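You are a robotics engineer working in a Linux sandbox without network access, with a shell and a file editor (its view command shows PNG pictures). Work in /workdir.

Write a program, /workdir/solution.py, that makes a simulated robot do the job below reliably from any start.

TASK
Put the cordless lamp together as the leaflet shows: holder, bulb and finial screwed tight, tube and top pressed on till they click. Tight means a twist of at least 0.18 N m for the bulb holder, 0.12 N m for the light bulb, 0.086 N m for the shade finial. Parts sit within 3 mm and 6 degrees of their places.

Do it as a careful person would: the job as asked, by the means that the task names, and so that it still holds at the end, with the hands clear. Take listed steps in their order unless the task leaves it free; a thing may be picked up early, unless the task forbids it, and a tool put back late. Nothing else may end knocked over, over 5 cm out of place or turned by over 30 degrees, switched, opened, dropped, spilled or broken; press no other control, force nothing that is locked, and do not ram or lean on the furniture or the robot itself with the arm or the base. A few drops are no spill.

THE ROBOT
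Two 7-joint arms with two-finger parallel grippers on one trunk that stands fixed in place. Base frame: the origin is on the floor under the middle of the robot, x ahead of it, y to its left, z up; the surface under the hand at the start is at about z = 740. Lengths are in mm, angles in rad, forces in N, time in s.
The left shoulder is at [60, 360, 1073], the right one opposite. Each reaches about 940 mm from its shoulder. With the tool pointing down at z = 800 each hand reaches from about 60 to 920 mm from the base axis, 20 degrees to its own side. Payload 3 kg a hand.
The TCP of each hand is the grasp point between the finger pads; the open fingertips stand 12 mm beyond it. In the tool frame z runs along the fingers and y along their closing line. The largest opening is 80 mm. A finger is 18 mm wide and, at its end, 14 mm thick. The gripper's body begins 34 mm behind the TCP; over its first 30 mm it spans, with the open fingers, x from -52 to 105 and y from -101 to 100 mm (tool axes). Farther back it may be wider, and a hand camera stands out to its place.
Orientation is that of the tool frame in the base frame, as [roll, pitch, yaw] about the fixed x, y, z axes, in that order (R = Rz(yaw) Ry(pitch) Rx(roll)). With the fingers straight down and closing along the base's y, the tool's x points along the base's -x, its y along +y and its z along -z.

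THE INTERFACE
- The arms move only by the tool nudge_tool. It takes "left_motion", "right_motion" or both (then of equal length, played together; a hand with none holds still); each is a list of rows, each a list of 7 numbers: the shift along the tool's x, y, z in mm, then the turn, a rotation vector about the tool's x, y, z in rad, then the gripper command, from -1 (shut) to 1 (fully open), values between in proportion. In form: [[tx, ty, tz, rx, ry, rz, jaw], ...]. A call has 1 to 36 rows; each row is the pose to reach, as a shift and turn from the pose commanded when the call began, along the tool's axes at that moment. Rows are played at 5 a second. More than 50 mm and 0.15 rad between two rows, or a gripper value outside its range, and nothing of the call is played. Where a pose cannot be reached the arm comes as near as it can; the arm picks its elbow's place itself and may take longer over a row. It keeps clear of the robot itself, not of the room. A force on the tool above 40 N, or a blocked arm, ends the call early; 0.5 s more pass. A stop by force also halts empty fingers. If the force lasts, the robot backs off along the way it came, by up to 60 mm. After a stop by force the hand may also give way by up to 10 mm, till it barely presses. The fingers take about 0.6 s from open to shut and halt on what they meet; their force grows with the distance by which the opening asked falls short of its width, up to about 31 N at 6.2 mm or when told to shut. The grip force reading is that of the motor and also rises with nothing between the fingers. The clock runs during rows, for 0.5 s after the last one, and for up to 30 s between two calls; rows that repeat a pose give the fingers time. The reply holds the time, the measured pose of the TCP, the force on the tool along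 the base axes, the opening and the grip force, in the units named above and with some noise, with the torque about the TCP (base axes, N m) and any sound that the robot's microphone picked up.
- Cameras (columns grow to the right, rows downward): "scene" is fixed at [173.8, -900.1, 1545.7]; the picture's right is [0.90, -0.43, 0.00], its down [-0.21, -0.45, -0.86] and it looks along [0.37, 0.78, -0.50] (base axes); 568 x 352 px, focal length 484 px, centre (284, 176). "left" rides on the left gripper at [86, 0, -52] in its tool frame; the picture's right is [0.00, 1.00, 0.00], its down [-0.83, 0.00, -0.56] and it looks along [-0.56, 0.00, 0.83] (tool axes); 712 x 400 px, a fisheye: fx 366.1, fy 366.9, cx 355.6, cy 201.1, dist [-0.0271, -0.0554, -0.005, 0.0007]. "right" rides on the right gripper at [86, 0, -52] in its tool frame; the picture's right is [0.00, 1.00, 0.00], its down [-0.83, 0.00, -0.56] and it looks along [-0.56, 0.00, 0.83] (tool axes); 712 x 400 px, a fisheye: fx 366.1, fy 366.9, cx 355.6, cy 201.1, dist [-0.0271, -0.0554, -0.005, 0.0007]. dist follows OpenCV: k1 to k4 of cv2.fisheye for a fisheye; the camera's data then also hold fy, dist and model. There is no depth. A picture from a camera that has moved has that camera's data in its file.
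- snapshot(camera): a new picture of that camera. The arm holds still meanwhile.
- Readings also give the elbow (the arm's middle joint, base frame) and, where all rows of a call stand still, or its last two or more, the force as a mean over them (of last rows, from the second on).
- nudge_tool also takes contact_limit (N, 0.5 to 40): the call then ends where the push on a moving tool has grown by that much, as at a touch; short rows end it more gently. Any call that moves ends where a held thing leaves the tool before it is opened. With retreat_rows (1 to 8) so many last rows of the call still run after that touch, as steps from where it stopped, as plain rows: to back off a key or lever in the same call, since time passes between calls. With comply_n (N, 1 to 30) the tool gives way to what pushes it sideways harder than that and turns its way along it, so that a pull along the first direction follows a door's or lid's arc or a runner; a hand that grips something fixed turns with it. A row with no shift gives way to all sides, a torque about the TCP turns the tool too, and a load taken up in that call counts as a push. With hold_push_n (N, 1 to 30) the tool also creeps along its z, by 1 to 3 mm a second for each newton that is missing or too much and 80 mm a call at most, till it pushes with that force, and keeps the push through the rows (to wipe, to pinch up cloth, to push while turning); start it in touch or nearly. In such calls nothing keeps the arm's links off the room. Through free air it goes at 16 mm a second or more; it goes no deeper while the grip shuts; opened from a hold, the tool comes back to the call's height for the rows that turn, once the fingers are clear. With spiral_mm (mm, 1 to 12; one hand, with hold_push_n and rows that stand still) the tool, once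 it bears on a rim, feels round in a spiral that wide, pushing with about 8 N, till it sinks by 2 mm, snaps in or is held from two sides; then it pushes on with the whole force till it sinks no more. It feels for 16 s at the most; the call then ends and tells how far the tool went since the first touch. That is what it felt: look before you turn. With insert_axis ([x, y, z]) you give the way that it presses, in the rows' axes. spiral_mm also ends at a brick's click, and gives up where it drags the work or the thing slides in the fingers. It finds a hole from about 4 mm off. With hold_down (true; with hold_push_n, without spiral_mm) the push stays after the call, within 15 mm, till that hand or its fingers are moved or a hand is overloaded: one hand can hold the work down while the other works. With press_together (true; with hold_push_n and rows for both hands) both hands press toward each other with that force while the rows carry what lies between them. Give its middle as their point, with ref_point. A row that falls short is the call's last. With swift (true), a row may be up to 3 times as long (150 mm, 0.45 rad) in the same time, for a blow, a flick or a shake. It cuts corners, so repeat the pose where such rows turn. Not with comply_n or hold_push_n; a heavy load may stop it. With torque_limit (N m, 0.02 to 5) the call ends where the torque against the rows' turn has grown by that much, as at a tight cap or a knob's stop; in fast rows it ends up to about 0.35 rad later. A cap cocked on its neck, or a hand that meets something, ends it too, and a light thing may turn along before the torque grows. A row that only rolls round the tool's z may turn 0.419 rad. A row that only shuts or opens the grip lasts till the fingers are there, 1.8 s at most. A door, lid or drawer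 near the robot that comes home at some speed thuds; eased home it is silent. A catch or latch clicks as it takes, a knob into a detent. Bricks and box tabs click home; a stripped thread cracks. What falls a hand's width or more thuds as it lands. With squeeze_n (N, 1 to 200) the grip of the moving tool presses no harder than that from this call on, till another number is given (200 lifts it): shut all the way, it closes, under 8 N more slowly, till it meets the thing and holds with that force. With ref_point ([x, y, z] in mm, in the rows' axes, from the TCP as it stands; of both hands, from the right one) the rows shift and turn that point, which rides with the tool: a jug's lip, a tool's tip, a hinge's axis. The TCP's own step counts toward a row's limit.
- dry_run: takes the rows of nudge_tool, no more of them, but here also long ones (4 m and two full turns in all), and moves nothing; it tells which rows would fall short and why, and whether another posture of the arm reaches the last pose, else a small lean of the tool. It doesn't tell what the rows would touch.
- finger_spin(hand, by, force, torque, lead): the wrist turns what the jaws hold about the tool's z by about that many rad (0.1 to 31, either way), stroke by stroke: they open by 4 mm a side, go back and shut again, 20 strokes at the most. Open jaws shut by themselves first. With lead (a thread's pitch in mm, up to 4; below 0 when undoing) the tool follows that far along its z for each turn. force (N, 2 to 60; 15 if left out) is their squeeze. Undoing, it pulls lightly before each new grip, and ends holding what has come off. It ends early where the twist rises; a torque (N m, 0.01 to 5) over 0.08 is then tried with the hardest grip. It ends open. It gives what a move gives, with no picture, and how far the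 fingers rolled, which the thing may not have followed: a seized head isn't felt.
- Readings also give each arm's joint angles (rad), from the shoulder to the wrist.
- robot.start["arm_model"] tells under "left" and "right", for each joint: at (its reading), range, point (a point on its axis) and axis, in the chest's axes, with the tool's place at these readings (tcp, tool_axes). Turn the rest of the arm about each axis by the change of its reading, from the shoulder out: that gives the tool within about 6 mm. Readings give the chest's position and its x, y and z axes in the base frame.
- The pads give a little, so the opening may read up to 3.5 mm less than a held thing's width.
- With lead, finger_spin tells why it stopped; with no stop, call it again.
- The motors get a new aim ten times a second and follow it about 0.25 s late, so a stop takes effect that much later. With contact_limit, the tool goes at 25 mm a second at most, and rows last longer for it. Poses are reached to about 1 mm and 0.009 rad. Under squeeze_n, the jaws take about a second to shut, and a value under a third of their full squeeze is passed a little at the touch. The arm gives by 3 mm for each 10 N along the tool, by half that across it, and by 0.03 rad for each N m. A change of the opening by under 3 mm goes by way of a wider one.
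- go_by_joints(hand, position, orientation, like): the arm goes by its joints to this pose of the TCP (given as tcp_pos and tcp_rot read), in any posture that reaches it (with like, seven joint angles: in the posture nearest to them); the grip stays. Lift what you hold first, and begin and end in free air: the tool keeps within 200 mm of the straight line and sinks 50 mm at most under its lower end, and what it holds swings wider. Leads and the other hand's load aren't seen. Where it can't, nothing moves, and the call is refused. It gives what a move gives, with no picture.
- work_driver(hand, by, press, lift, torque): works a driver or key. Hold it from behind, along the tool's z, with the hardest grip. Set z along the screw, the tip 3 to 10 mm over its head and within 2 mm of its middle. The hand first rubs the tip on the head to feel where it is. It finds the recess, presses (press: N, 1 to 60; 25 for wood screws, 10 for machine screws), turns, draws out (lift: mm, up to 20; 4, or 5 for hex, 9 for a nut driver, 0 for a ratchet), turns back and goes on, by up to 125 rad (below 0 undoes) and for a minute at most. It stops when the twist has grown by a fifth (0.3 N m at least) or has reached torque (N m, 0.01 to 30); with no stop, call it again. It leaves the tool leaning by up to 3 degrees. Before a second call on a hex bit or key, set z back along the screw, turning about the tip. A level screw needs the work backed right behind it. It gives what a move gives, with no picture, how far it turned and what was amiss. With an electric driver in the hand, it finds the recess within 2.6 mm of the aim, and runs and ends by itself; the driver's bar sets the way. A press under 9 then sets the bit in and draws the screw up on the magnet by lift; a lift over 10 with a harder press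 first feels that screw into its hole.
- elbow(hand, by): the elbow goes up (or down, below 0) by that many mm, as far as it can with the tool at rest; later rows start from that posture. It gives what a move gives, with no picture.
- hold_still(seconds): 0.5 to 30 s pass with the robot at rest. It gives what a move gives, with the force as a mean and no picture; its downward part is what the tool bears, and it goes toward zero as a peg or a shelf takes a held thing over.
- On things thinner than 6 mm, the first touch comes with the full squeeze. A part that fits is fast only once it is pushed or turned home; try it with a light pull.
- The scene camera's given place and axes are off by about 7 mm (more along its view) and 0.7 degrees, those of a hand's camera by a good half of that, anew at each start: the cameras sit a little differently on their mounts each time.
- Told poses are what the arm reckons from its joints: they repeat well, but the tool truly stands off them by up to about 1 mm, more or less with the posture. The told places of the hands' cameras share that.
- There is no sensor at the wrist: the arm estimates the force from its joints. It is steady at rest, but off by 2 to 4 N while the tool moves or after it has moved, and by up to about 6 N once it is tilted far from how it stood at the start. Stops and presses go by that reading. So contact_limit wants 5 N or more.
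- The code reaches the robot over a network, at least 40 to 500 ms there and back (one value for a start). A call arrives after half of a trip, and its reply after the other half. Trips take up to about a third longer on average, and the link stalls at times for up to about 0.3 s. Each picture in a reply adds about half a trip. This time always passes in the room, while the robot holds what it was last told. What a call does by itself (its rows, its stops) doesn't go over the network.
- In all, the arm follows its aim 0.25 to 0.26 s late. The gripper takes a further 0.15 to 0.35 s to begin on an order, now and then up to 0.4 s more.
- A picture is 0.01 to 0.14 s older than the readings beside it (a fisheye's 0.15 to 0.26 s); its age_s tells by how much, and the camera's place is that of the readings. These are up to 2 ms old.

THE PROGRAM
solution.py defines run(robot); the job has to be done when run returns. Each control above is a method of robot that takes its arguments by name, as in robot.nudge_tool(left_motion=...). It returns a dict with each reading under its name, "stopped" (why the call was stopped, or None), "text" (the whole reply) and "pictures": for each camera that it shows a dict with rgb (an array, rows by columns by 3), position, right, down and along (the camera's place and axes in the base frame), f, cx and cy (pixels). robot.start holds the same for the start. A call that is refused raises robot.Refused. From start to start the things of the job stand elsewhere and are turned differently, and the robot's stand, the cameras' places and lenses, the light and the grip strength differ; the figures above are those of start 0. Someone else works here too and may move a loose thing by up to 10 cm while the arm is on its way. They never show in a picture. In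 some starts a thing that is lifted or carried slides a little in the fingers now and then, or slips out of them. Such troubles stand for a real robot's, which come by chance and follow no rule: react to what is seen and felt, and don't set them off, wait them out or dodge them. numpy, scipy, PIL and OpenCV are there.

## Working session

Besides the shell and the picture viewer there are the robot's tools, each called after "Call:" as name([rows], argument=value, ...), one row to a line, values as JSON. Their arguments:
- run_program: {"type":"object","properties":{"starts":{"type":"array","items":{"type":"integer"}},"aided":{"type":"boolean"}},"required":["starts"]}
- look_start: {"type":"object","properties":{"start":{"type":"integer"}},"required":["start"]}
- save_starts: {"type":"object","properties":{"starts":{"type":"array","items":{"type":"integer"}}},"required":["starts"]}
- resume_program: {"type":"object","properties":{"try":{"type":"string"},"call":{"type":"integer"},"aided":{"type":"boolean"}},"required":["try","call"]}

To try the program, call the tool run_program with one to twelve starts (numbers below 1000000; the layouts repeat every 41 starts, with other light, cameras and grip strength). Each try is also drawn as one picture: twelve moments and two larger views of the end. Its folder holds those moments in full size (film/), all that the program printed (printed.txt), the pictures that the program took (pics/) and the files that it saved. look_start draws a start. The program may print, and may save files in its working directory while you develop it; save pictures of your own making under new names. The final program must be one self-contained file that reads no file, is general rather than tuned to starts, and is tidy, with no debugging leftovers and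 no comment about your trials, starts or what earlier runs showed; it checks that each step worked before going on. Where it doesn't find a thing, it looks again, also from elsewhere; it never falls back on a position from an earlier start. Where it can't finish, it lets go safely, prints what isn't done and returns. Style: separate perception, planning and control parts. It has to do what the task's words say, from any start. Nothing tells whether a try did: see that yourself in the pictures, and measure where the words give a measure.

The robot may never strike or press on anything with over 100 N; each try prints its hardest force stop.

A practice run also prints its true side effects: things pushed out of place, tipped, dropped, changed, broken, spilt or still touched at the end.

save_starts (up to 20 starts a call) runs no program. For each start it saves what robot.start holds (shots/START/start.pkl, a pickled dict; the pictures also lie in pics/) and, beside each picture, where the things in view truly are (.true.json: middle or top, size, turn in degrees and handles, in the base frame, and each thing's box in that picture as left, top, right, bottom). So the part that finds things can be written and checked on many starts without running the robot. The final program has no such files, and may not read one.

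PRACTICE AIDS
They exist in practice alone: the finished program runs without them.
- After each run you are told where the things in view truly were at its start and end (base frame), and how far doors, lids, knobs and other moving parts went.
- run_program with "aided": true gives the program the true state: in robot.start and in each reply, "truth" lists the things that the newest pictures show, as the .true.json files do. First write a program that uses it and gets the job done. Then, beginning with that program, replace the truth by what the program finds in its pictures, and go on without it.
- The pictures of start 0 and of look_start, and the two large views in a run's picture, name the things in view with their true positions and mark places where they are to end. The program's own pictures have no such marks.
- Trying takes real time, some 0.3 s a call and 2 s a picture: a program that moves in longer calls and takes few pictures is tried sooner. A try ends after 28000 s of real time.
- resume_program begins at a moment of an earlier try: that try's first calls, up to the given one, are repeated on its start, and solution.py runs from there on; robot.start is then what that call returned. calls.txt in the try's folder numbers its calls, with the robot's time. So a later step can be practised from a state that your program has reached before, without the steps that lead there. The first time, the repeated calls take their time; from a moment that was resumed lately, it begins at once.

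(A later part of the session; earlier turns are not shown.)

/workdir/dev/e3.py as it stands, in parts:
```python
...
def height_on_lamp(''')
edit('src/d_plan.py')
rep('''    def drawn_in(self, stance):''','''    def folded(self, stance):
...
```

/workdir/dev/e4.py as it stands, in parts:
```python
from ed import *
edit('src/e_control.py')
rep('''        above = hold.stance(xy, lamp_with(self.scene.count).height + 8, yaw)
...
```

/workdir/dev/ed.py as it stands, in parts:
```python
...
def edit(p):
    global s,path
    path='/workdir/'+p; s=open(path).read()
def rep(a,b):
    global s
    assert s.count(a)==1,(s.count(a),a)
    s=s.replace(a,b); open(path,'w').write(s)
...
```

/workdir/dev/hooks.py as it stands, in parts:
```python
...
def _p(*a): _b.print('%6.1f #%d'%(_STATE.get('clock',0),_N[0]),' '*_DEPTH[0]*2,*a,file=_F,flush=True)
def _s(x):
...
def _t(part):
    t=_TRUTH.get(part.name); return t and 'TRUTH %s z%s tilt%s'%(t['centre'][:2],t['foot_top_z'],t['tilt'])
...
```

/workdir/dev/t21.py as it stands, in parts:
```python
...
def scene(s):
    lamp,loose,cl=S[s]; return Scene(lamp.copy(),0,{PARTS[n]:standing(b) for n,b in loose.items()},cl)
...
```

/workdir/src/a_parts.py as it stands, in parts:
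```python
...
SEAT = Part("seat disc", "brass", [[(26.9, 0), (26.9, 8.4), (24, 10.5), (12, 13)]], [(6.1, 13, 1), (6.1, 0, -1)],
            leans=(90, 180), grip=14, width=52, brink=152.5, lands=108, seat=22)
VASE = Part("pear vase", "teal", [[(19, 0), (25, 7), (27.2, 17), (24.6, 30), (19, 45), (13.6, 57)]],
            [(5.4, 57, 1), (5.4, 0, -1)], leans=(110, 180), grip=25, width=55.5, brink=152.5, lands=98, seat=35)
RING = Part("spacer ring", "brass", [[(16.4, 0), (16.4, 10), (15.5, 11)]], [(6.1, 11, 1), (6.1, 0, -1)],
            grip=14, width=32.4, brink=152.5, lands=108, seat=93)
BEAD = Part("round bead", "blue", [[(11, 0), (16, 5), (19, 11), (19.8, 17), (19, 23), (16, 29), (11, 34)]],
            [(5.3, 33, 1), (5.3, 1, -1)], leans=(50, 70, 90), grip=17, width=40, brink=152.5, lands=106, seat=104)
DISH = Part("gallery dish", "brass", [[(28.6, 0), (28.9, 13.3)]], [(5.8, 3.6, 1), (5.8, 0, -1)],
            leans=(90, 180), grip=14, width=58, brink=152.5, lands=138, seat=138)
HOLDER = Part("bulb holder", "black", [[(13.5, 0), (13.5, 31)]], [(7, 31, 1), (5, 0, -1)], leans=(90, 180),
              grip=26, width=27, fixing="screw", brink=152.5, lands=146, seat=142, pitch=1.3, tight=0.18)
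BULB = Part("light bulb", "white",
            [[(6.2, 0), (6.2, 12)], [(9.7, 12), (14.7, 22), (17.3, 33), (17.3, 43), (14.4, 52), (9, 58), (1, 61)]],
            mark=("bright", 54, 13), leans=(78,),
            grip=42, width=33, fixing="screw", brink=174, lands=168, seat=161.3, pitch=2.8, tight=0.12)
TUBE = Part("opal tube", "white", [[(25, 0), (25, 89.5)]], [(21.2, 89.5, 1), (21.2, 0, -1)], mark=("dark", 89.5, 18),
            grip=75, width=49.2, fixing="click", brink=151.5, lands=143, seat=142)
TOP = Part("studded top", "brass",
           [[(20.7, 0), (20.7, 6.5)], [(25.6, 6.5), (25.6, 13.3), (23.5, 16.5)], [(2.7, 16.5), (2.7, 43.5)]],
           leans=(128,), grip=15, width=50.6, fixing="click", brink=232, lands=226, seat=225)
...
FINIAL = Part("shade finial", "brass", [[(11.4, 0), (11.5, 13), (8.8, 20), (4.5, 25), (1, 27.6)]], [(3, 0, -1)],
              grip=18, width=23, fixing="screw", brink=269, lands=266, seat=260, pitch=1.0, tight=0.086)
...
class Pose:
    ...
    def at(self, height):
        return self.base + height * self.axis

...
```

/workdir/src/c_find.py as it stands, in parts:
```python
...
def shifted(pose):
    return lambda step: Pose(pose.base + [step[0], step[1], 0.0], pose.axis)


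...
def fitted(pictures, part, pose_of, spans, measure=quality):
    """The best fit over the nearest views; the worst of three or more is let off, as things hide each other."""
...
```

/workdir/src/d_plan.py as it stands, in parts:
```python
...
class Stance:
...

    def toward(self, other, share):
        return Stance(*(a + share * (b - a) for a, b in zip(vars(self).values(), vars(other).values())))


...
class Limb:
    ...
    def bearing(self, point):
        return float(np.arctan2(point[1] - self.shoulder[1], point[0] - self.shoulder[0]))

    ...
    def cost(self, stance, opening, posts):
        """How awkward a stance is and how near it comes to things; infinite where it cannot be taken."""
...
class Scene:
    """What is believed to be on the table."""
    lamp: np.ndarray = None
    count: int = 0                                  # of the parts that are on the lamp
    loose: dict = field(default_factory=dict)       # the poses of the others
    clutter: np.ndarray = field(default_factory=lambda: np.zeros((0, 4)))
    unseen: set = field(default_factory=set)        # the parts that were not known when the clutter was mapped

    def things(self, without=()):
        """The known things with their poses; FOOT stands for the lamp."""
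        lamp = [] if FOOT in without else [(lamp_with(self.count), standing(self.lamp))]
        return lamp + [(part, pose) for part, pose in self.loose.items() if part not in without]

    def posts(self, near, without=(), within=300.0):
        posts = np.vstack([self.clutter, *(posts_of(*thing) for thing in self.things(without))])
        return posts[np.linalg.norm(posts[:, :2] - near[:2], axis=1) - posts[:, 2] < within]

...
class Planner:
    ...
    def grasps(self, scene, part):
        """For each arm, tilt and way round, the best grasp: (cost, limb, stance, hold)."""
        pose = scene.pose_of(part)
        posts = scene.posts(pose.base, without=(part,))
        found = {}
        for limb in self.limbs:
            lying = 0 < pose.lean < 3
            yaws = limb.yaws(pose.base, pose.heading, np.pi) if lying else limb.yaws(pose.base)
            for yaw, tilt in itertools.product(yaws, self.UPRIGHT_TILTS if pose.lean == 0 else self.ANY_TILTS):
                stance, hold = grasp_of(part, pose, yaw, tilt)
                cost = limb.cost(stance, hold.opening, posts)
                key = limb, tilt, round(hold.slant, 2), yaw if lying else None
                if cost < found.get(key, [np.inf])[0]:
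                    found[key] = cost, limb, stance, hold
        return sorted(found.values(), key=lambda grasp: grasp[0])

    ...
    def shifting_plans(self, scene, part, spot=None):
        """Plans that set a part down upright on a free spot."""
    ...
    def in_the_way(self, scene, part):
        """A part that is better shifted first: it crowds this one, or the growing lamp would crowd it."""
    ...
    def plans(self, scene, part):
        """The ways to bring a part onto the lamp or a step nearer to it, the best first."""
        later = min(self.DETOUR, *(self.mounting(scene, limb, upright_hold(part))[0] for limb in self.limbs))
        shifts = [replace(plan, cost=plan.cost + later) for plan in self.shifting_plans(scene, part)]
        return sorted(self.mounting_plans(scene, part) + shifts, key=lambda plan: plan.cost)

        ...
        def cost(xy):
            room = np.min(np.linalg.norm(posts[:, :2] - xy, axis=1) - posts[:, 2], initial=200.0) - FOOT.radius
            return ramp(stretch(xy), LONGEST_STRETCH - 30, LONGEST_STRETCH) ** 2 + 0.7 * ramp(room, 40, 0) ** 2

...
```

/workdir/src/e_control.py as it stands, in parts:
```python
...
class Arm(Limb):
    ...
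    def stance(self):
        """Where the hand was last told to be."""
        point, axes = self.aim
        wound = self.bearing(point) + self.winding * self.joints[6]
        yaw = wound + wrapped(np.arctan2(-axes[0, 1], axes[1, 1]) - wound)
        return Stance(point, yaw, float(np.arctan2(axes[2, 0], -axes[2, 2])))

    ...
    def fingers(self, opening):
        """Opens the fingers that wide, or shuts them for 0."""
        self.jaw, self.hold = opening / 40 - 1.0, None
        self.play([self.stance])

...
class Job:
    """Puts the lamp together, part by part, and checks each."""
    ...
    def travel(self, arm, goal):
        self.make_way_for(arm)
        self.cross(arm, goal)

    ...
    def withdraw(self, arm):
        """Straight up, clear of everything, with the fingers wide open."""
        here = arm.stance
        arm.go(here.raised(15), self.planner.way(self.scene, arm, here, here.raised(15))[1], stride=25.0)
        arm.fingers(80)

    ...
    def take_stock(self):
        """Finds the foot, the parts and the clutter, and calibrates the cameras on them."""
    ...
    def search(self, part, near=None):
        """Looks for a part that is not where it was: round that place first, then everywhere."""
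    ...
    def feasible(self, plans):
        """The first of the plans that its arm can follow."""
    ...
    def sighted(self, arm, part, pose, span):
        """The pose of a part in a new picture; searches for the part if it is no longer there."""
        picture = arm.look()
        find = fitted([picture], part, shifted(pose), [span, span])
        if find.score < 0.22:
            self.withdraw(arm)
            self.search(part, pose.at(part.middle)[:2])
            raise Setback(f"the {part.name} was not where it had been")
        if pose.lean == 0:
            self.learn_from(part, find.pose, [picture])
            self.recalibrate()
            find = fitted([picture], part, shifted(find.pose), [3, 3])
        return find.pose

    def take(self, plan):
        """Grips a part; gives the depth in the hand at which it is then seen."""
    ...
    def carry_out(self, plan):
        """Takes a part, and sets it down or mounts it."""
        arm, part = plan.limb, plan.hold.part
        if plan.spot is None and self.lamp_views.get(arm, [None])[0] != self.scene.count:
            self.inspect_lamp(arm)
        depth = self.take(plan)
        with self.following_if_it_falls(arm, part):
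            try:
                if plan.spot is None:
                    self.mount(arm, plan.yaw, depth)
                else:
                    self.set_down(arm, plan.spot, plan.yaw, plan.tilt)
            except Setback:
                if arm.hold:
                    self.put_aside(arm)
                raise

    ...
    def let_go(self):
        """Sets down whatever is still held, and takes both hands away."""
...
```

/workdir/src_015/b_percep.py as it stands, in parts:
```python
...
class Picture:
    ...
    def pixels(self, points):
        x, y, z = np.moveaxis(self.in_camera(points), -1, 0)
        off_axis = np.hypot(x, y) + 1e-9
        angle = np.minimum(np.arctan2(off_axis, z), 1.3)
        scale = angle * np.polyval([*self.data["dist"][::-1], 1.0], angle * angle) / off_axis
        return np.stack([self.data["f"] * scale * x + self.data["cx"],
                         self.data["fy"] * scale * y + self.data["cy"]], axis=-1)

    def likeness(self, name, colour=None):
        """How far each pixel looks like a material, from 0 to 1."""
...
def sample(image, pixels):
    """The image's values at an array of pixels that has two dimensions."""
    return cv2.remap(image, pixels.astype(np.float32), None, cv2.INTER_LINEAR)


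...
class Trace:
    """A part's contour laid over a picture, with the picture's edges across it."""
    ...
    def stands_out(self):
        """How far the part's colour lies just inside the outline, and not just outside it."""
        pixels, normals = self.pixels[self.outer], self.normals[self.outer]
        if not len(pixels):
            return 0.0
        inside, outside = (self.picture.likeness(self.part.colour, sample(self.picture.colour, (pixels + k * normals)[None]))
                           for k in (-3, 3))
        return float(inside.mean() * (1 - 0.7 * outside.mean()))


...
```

```bash
cd /workdir/dev && cat > e5.py <<'E'
from ed import *
edit('src/b_percep.py')
rep('''        inside, outside = (self.picture.likeness(self.part.colour, sample(self.picture.colour, (pixels + k * normals)[None]))
                           for k in (-3, 3))
''','''        depth = max(3.0, 0.15 * np.linalg.norm(pixels - pixels.mean(axis=0), axis=1).min())
        colours = sample(self.picture.colour, np.array([pixels - depth * normals, pixels + depth * normals]))
        inside, outside = self.picture.likeness(self.part.colour, colours)
''')
edit('src/d_plan.py')
rep('''    unseen: set = field(default_factory=set)        # the parts that were not known when the clutter was mapped
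''','''    unseen: set = field(default_factory=set)        # the parts that were not known when the clutter was mapped
    misses: list = field(default_factory=list)      # the stances in which a grasp has failed
''')
rep('''                cost = limb.cost(stance, hold.opening, posts)
                key =''','''                cost = limb.cost(stance, hold.opening, posts) + self.DETOUR * sum(map(stance.is_like, scene.misses))
                key =''')
rep('''    def toward(self, other, share):''','''    def is_like(self, other):
        return np.linalg.norm(self.point - other.point) < 15 and abs(self.yaw - other.yaw) < 0.4 and abs(self.tilt - other.tilt) < 0.2

    def toward(self, other, share):''')
edit('src/e_control.py')
rep('''        find = fitted([picture], part, shifted(pose), [span, span])
        if find.score < 0.22:
''','''        find = fitted([picture], part, shifted(pose), [span, span], Trace.support)
        if find.score < 0.23:
''')
rep('''        depth = self.take(plan)
''','''        self.scene.misses.append(plan.grasp)
        depth = self.take(plan)
        self.scene.misses.pop()
''')
E
python3 e5.py; cd ..; grep "find_anyhow" runs/019_start{1,2,9,11}/out.txt | cut -c1-220; cat > dev/exp_fall.py <<'E'

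def _topple(job,part,tilt,height):
    sc=job.scene
    plan=job.feasible(job.planner.shifting_plans(sc,part)); arm=plan.limb
    job.take(plan); hold=arm.hold
    st=hold.stance(plan.spot,height,arm.bearing(plan.spot)+_RS.uniform(-1,1),tilt)
    job.travel(arm,st); arm.fingers(80); robot=arm.robot; robot.hold_still(seconds=1.5)
    job.withdraw(arm); _p('DROPPED',part.name,'at',plan.spot)
    job.search(part,plan.spot)
    _p('LIES',part.name,_s(sc.loose.get(part)),_t(part))
def _right(job,part):
    sc=job.scene
    for k in range(6):
        if part not in sc.loose: job.search(part); continue
        if sc.loose[part].lean==0: break
        try:
            other=job.planner.in_the_way(sc,part)
            plan=other and job.feasible(job.planner.shifting_plans(sc,other))
            plan=plan or job.feasible(job.planner.plans(sc,part))
            if not plan: _p('NOPLAN'); break
            job.carry_out(plan)
        except Setback as e: _p('SETBACK',e)
    if part in sc.loose: job.search(part,sc.loose[part].at(part.middle)[:2])
    _p('RIGHTED',part.name,k,_s(sc.loose.get(part)),_t(part))
def _run(robot):
    global _RS
    _RS=np.random.RandomState(int(robot.start['left_tcp_pos'][0]))
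    job=Job(robot); job.take_stock()
    for part in _FALL[int(__import__('os').getcwd().split('start')[-1])%len(_FALL)]:
        try:
            _topple(job,part,np.radians(50),45.0); _right(job,part)
        except (Setback,Stuck) as e: _p('FAILED',e); job.let_go()
_FALL=[(BULB,TUBE,FINIAL,RING,SEAT),(HOLDER,VASE,TOP,BEAD,DISH)]
E
python3 dev/build.py hooks exp_fall
```

```text
runs/019_start1/out.txt: 815.2 #372        = find_anyhow shade finial [3] -> shade finial <[ 592.  -413.2  740. ] lean 0 head 0> 0.78 TRUTH [592.0, -413.0] z[740.0, 768.0] tilt0
runs/019_start2/out.txt: 230.5 #124        = find_anyhow round bead [3] -> round bead <[656.  404.6 740. ] lean 0 head 0> 0.81 TRUTH [657.0, 405.0] z[740.0, 774.0] tilt0
runs/019_start9/out.txt: 142.7 #83            = find_anyhow pear vase [3] -> pear vase <[690.  364.9 740. ] lean 0 head 0> 0.55 TRUTH [689.0, 364.0] z[740.0, 798.0] tilt0
runs/019_start11/out.txt: 380.1 #192            = find_anyhow bulb holder [3] -> bulb holder <[679.9 420.2 740. ] lean 0 head 0> 0.71 TRUTH [680.0, 420.0] z[740.0, 772.0] tilt0
1770 lines
```

Call:
run_program(starts=[3,8,13,14], aided=true)

```text
start 3: the program crashed; ended at 554 s after 363 calls; force stops 0; side effects: lamp ball is still touched; picture: runs/020_start3/film.png
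truly, at the start (base frame, mm): seat disc middle [465.0, 275.0, 747.0], turned 16.0 degrees; pear vase middle [637.0, 320.0, 769.0], turned -27.0 degrees; spacer ring middle [778.0, 178.0, 745.0], turned 70.0 degrees; round bead middle [740.0, 300.0, 757.0], turned 121.0 degrees; gallery dish middle [650.0, 196.0, 747.0], turned 178.0 degrees; lamp shade middle [750.0, -327.0, 794.0], turned -167.0 degrees; bulb holder middle [547.0, 8.0, 756.0], turned 79.0 degrees; light bulb middle [583.0, -241.0, 770.0], turned -2.0 degrees; opal tube middle [480.0, 58.0, 785.0], turned 35.0 degrees; studded top middle [441.0, -355.0, 762.0], turned 10.0 degrees; shade finial middle [720.0, -181.0, 754.0], turned -123.0 degrees; lamp foot middle [678.0, 0.0, 816.0], turned -90.0 degrees; espresso cup middle [660.0, -500.0, 768.0], turned -90.0 degrees
truly, at the end (base frame, mm): seat disc middle [465.0, 275.0, 747.0], turned 16.0 degrees; pear vase middle [601.0, 367.0, 774.0], turned -91.0 degrees; spacer ring middle [778.0, 178.0, 745.0], turned 70.0 degrees; round bead middle [740.0, 300.0, 757.0], turned 121.0 degrees; gallery dish middle [650.0, 196.0, 747.0], turned 178.0 degrees; lamp shade middle [750.0, -327.0, 794.0], turned -167.0 degrees; bulb holder middle [436.0, -85.0, 756.0], turned -15.0 degrees; light bulb middle [583.0, -241.0, 770.0], turned -2.0 degrees; opal tube middle [460.0, 120.0, 785.0], turned 40.0 degrees; studded top middle [487.0, -346.0, 762.0], turned -37.0 degrees; shade finial middle [720.0, -181.0, 754.0], turned -123.0 degrees; lamp foot middle [678.0, 0.0, 816.0], turned -90.0 degrees; leaflet middle [924.0, 19.0, 873.0], turned -91.0 degrees; espresso spoon middle [557.0, -587.0, 755.0], turned -90.0 degrees; espresso spoon middle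 [593.0, -587.0, 755.0], turned -90.0 degrees; espresso cup middle [660.0, -500.0, 768.0], turned -90.0 degrees
Traceback (most recent call last):
  File "solution.py", line 1734, in run
    try: _run(_Spy(robot))
         ~~~~^^^^^^^^^^^^^
  File "solution.py", line 1767, in _run
    _topple(job,part,np.radians(50),45.0); _right(job,part)
    ~~~~~~~^^^^^^^^^^^^^^^^^^^^^^^^^^^^^^
  File "solution.py", line 1743, in _topple
    job.travel(arm,st); arm.fingers(80); robot=arm.robot; robot.hold_still(seconds=1.5)
    ~~~~~~~~~~^^^^^^^^
  File "solution.py", line 1283, in travel
    self.cross(arm, goal)
    ~~~~~~~~~~^^^^^^^^^^^
  File "solution.py", line 1299, in cross
    arm.go(up, over, goal)
    ~~~~~~^^^^^^^^^^^^^^^^
  File "solution.py", line 1178, in go
    astray = self.play(steps[first:first + 21] + steps[-1:] * (first + 21 >= len(steps)))
  File "solution.py", line 1165, in play
    self.read(self.robot.nudge_tool(**{f"{self.side}_motion": self.rows_to(steps)}, **options))
              ~~~~~~~~~~~~~~~~~~~~~^^^^^^^^^^^^^^^^^^^^^^^^^^^^^^^^^^^^^^^^^^^^^^^^^^^^^^^^^^^
  File "solution.py", line 1719, in call
    try: r=getattr(s._r,name)(**k)
           ~~~~~~~~~~~~~~~~~~^^^^^
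Refused: row 16 steps farther than a row can; nothing moved

start 8: the program crashed; ended at 71 s after 47 calls; force stops 0; side effects: lamp bulb is still touched; picture: runs/020_start8/film.png
truly, at the start (base frame, mm): seat disc middle [431.0, 178.0, 747.0], turned 103.0 degrees; pear vase middle [650.0, 585.0, 769.0], turned 161.0 degrees; spacer ring middle [751.0, 386.0, 745.0], turned 128.0 degrees; round bead middle [649.0, 22.0, 757.0], turned -89.0 degrees; gallery dish middle [614.0, 295.0, 747.0], turned -131.0 degrees; lamp shade middle [824.0, -205.0, 794.0], turned 19.0 degrees; bulb holder middle [598.0, 421.0, 756.0], turned -85.0 degrees; light bulb middle [600.0, -81.0, 770.0], turned 157.0 degrees; opal tube middle [560.0, 147.0, 785.0], turned 162.0 degrees; studded top middle [448.0, -50.0, 762.0], turned -169.0 degrees; shade finial middle [470.0, 57.0, 754.0], turned 112.0 degrees; lamp foot middle [678.0, 150.0, 816.0], turned -90.0 degrees; espresso cup middle [660.0, -350.0, 768.0], turned -90.0 degrees
truly, at the end (base frame, mm): seat disc middle [431.0, 178.0, 747.0], turned 103.0 degrees; pear vase middle [650.0, 585.0, 769.0], turned 161.0 degrees; spacer ring middle [751.0, 386.0, 745.0], turned 128.0 degrees; round bead middle [649.0, 22.0, 757.0], turned -89.0 degrees; gallery dish middle [614.0, 295.0, 747.0], turned -131.0 degrees; lamp shade middle [824.0, -205.0, 794.0], turned 19.0 degrees; bulb holder middle [598.0, 421.0, 756.0], turned -85.0 degrees; light bulb middle [601.0, -80.0, 771.0], turned 157.0 degrees; opal tube middle [560.0, 147.0, 785.0], turned 162.0 degrees; studded top middle [448.0, -50.0, 762.0], turned -169.0 degrees; shade finial middle [470.0, 57.0, 754.0], turned 112.0 degrees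; lamp foot middle [678.0, 150.0, 816.0], turned -90.0 degrees; espresso cup middle [660.0, -350.0, 768.0], turned -90.0 degrees; sugar pot lid middle [743.0, -382.0, 753.0], turned -90.0 degrees; espresso spoon middle [593.0, -437.0, 755.0], turned -90.0 degrees; espresso spoon middle [557.0, -437.0, 755.0], turned -90.0 degrees
Traceback (most recent call last):
  File "solution.py", line 1734, in run
    try: _run(_Spy(robot))
         ~~~~^^^^^^^^^^^^^
  File "solution.py", line 1767, in _run
    _topple(job,part,np.radians(50),45.0); _right(job,part)
    ~~~~~~~^^^^^^^^^^^^^^^^^^^^^^^^^^^^^^
  File "solution.py", line 1743, in _topple
    job.travel(arm,st); arm.fingers(80); robot=arm.robot; robot.hold_still(seconds=1.5)
    ~~~~~~~~~~^^^^^^^^
  File "solution.py", line 1283, in travel
    self.cross(arm, goal)
    ~~~~~~~~~~^^^^^^^^^^^
  File "solution.py", line 1299, in cross
    arm.go(up, over, goal)
    ~~~~~~^^^^^^^^^^^^^^^^
  File "solution.py", line 1178, in go
    astray = self.play(steps[first:first + 21] + steps[-1:] * (first + 21 >= len(steps)))
  File "solution.py", line 1165, in play
    self.read(self.robot.nudge_tool(**{f"{self.side}_motion": self.rows_to(steps)}, **options))
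              ~~~~~~~~~~~~~~~~~~~~~^^^^^^^^^^^^^^^^^^^^^^^^^^^^^^^^^^^^^^^^^^^^^^^^^^^^^^^^^^^
  File "solution.py", line 1719, in call
    try: r=getattr(s._r,name)(**k)
           ~~~~~~~~~~~~~~~~~~^^^^^
Refused: row 15 steps farther than a row can; nothing moved

start 13: the program crashed; ended at 67 s after 45 calls; force stops 0; side effects: lamp socket is still touched; picture: runs/020_start13/film.png
truly, at the start (base frame, mm): seat disc middle [481.0, -127.0, 747.0], turned 140.0 degrees; pear vase middle [554.0, 226.0, 769.0], turned 123.0 degrees; spacer ring middle [841.0, 282.0, 745.0], turned 31.0 degrees; round bead middle [604.0, 108.0, 757.0], turned -61.0 degrees; gallery dish middle [650.0, 355.0, 747.0], turned -22.0 degrees; lamp shade middle [709.0, -347.0, 794.0], turned 144.0 degrees; bulb holder middle [643.0, 209.0, 756.0], turned -72.0 degrees; light bulb middle [495.0, -208.0, 770.0], turned 139.0 degrees; opal tube middle [650.0, -173.0, 785.0], turned 6.0 degrees; studded top middle [427.0, -376.0, 762.0], turned -108.0 degrees; shade finial middle [389.0, -206.0, 754.0], turned -97.0 degrees; lamp foot middle [678.0, -50.0, 816.0], turned -90.0 degrees; leaflet middle [937.0, -50.0, 873.0], turned -90.0 degrees
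truly, at the end (base frame, mm): seat disc middle [481.0, -127.0, 747.0], turned 140.0 degrees; pear vase middle [554.0, 226.0, 769.0], turned 123.0 degrees; spacer ring middle [841.0, 282.0, 745.0], turned 31.0 degrees; round bead middle [604.0, 108.0, 757.0], turned -61.0 degrees; gallery dish middle [650.0, 355.0, 747.0], turned -22.0 degrees; lamp shade middle [709.0, -347.0, 794.0], turned 144.0 degrees; bulb holder middle [643.0, 209.0, 756.0], turned -72.0 degrees; light bulb middle [495.0, -208.0, 770.0], turned 139.0 degrees; opal tube middle [650.0, -173.0, 785.0], turned 6.0 degrees; studded top middle [427.0, -376.0, 762.0], turned -108.0 degrees; shade finial middle [389.0, -206.0, 754.0], turned -97.0 degrees; lamp foot middle [678.0, -50.0, 816.0], turned -90.0 degrees; leaflet middle [937.0, -50.0, 873.0], turned -90.0 degrees; espresso spoon middle [557.0, -637.0, 755.0], turned -90.0 degrees; espresso spoon middle [593.0, -637.0, 755.0], turned -90.0 degrees; espresso cup middle [660.0, -550.0, 768.0], turned -90.0 degrees
Traceback (most recent call last):
  File "solution.py", line 1734, in run
    try: _run(_Spy(robot))
         ~~~~^^^^^^^^^^^^^
  File "solution.py", line 1767, in _run
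    _topple(job,part,np.radians(50),45.0); _right(job,part)
    ~~~~~~~^^^^^^^^^^^^^^^^^^^^^^^^^^^^^^
  File "solution.py", line 1743, in _topple
    job.travel(arm,st); arm.fingers(80); robot=arm.robot; robot.hold_still(seconds=1.5)
    ~~~~~~~~~~^^^^^^^^
  File "solution.py", line 1283, in travel
    self.cross(arm, goal)
    ~~~~~~~~~~^^^^^^^^^^^
  File "solution.py", line 1299, in cross
    arm.go(up, over, goal)
    ~~~~~~^^^^^^^^^^^^^^^^
  File "solution.py", line 1178, in go
    astray = self.play(steps[first:first + 21] + steps[-1:] * (first + 21 >= len(steps)))
  File "solution.py", line 1165, in play
    self.read(self.robot.nudge_tool(**{f"{self.side}_motion": self.rows_to(steps)}, **options))
              ~~~~~~~~~~~~~~~~~~~~~^^^^^^^^^^^^^^^^^^^^^^^^^^^^^^^^^^^^^^^^^^^^^^^^^^^^^^^^^^^
  File "solution.py", line 1719, in call
    try: r=getattr(s._r,name)(**k)
           ~~~~~~~~~~~~~~~~~~^^^^^
Refused: row 18 steps farther than a row can; nothing moved

start 14: the program crashed; ended at 424 s after 255 calls; force stops 0; side effects: lamp finial is still touched; picture: runs/020_start14/film.png
truly, at the start (base frame, mm): seat disc middle [691.0, 304.0, 747.0], turned 61.0 degrees; pear vase middle [617.0, 582.0, 769.0], turned 115.0 degrees; spacer ring middle [591.0, 439.0, 745.0], turned -138.0 degrees; round bead middle [666.0, 414.0, 757.0], turned -74.0 degrees; gallery dish middle [496.0, 372.0, 747.0], turned 13.0 degrees; lamp shade middle [712.0, -152.0, 794.0], turned -168.0 degrees; bulb holder middle [618.0, 313.0, 756.0], turned 25.0 degrees; light bulb middle [662.0, 14.0, 770.0], turned 73.0 degrees; opal tube middle [489.0, 275.0, 785.0], turned -156.0 degrees; studded top middle [438.0, -32.0, 762.0], turned -78.0 degrees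; shade finial middle [484.0, -166.0, 754.0], turned 117.0 degrees; lamp foot middle [678.0, 150.0, 816.0], turned -90.0 degrees; espresso cup middle [660.0, -350.0, 768.0], turned -90.0 degrees
truly, at the end (base frame, mm): seat disc middle [691.0, 304.0, 747.0], turned 61.0 degrees; pear vase middle [617.0, 582.0, 769.0], turned 115.0 degrees; spacer ring middle [591.0, 439.0, 745.0], turned -138.0 degrees; round bead middle [666.0, 414.0, 757.0], turned -74.0 degrees; gallery dish middle [496.0, 372.0, 747.0], turned 13.0 degrees; lamp shade middle [712.0, -152.0, 794.0], turned -168.0 degrees; bulb holder middle [618.0, 313.0, 756.0], turned 25.0 degrees; light bulb middle [440.0, 120.0, 770.0], turned -5.0 degrees; opal tube middle [540.0, -80.0, 785.0], turned 172.0 degrees; studded top middle [438.0, -32.0, 762.0], turned -78.0 degrees; shade finial middle [484.0, -166.0, 754.0], turned 117.0 degrees; espresso cup middle [660.0, -350.0, 768.0], turned -90.0 degrees; espresso spoon middle [557.0, -437.0, 755.0], turned -90.0 degrees; espresso spoon middle [593.0, -437.0, 755.0], turned -90.0 degrees; espresso cup middle [660.0, -456.0, 768.0], turned -90.0 degrees; sugar pot lid middle [743.0, -382.0, 753.0], turned -90.0 degrees
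Traceback (most recent call last):
  File "solution.py", line 1734, in run
    try: _run(_Spy(robot))
         ~~~~^^^^^^^^^^^^^
  File "solution.py", line 1767, in _run
    _topple(job,part,np.radians(50),45.0); _right(job,part)
    ~~~~~~~^^^^^^^^^^^^^^^^^^^^^^^^^^^^^^
  File "solution.py", line 1743, in _topple
    job.travel(arm,st); arm.fingers(80); robot=arm.robot; robot.hold_still(seconds=1.5)
    ~~~~~~~~~~^^^^^^^^
  File "solution.py", line 1283, in travel
    self.cross(arm, goal)
    ~~~~~~~~~~^^^^^^^^^^^
  File "solution.py", line 1299, in cross
    arm.go(up, over, goal)
    ~~~~~~^^^^^^^^^^^^^^^^
  File "solution.py", line 1178, in go
    astray = self.play(steps[first:first + 21] + steps[-1:] * (first + 21 >= len(steps)))
  File "solution.py", line 1165, in play
    self.read(self.robot.nudge_tool(**{f"{self.side}_motion": self.rows_to(steps)}, **options))
              ~~~~~~~~~~~~~~~~~~~~~^^^^^^^^^^^^^^^^^^^^^^^^^^^^^^^^^^^^^^^^^^^^^^^^^^^^^^^^^^^
  File "solution.py", line 1719, in call
    try: r=getattr(s._r,name)(**k)
           ~~~~~~~~~~~~~~~~~~^^^^^
Refused: row 17 steps farther than a row can; nothing moved
```

```bash
cd /workdir && for d in runs/020_*; do echo == $d; grep -h "DROPPED\|LIES\|RIGHTED\|SETBACK\|FAILED\|NOPLAN\|> carry_out\|Error\|leant" $d/out.txt | cut -c7-200; done
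```

```text
== runs/020_start13
== runs/020_start14
 #53  DROPPED light bulb at [440. 120.]
 #73  LIES light bulb <[373.1 185.9 756.5] lean 89 head 39> TRUTH [397.0, 205.0] z[731.0, 782.0] tilt95
 #74  > carry_out plan(light bulb left c164.4 <[405.9 212.2 757.5] y39 t16> -> [440. 120.] y58 t-36)
 #103  > carry_out plan(light bulb left c27.9 <[457.3 142.4 757.8] y55 t36> -> [440. 120.] y58 t-40)
 #140  > carry_out plan(opal tube left c3.0 <[489.3 274.2 815. ] y-11 t0> -> [540. -80.] y-43 t0)
 #160  > carry_out plan(light bulb left c16.0 <[434.8 181.  757.3] y-14 t44> -> [440. 120.] y-122 t-40)
 #194  > carry_out plan(light bulb left c14.1 <[366.7  53.6 758.8] y-169 t-16> -> [440. 120.] y28 t60)
 #218  RIGHTED light bulb 5 <[439.9 119.9 740. ] lean 0 head 0> TRUTH [440.0, 120.0] z[740.0, 801.0] tilt0
 #232  FAILED the left arm did not get through
== runs/020_start3
 #49  DROPPED bulb holder at [ 440. -120.]
 #65  LIES bulb holder <[505.4 -69.2 753.5] lean 90 head 49> TRUTH [515.0, -57.0] z[734.0, 773.0] tilt91
 #69  > carry_out plan(opal tube left c3.0 <[480.7  58.3 815. ] y-36 t0> -> [460. 120.] y-31 t0)
 #92  > carry_out plan(bulb holder right c11.3 <[522.5 -49.6 757. ] y49 t40> -> [440. -80.] y-54 t-32)
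 #120  > carry_out plan(bulb holder right c92.4 <[437.5 -75.4 756.7] y7 t48> -> [440. -80.] y-54 t-24)
 #150  > carry_out plan(bulb holder left c11.8 <[440.4 -84.2 757. ] y-53 t40> -> [440. -80.] y41 t-32)
 #185  RIGHTED bulb holder 4 <[436.2 -84.8 740. ] lean 0 head 0> TRUTH [436.0, -85.0] z[740.0, 772.0] tilt0
 #202  DROPPED pear vase at [600. 360.]
 #208  LIES pear vase <[569.  346.1 771.7] lean 105 head 0> TRUTH [593.0, 342.0] z[728.0, 819.0] tilt46
 #209  > carry_out plan(pear vase left c13.8 <[593.1 346.3 765. ] y0 t56> -> [600. 360.] y-90 t-32)
 #224  SETBACK the pear vase could not be gripped
 #225  > carry_out plan(pear vase left c21.5 <[592.4 346.  766.8] y3 t56> -> [600. 360.] y-90 t-32)
 #251  > carry_out plan(pear vase left c15.9 <[606.  365.4 764.9] y-117 t-28> -> [600. 360.] y-0 t60)
 #266  SETBACK the pear vase was not where it had been
 #267  > carry_out plan(pear vase left c20.6 <[606.  365.4 764.8] y-116 t-16> -> [600. 360.] y-0 t60)
 #280  SETBACK the pear vase was not where it had been
 #281  > carry_out plan(pear vase left c24.1 <[606.5 365.3 764.8] y64 t36> -> [600. 360.] y-90 t-32)
 #293  SETBACK the pear vase was not where it had been
 #294  > carry_out plan(pear vase left c19.1 <[606.  365.3 764.8] y-116 t-28> -> [600. 360.] y-0 t60)
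 #309  SETBACK the pear vase was not where it had been
 #315  RIGHTED pear vase 5 <[595.5 344.2 773.3] lean 110 head 64> TRUTH [601.0, 367.0] z[728.0, 819.0] tilt46
 #336  DROPPED studded top at [ 500. -360.]
 #342  LIES studded top <[ 488.4 -346.4  740. ] lean 0 head 0> TRUTH [487.0, -346.0] z[740.0, 784.0] tilt0
 #348  RIGHTED studded top 0 <[ 488.2 -346.3  740. ] lean 0 head 0> TRUTH [487.0, -346.0] z[740.0, 784.0] tilt0
== runs/020_start8
```

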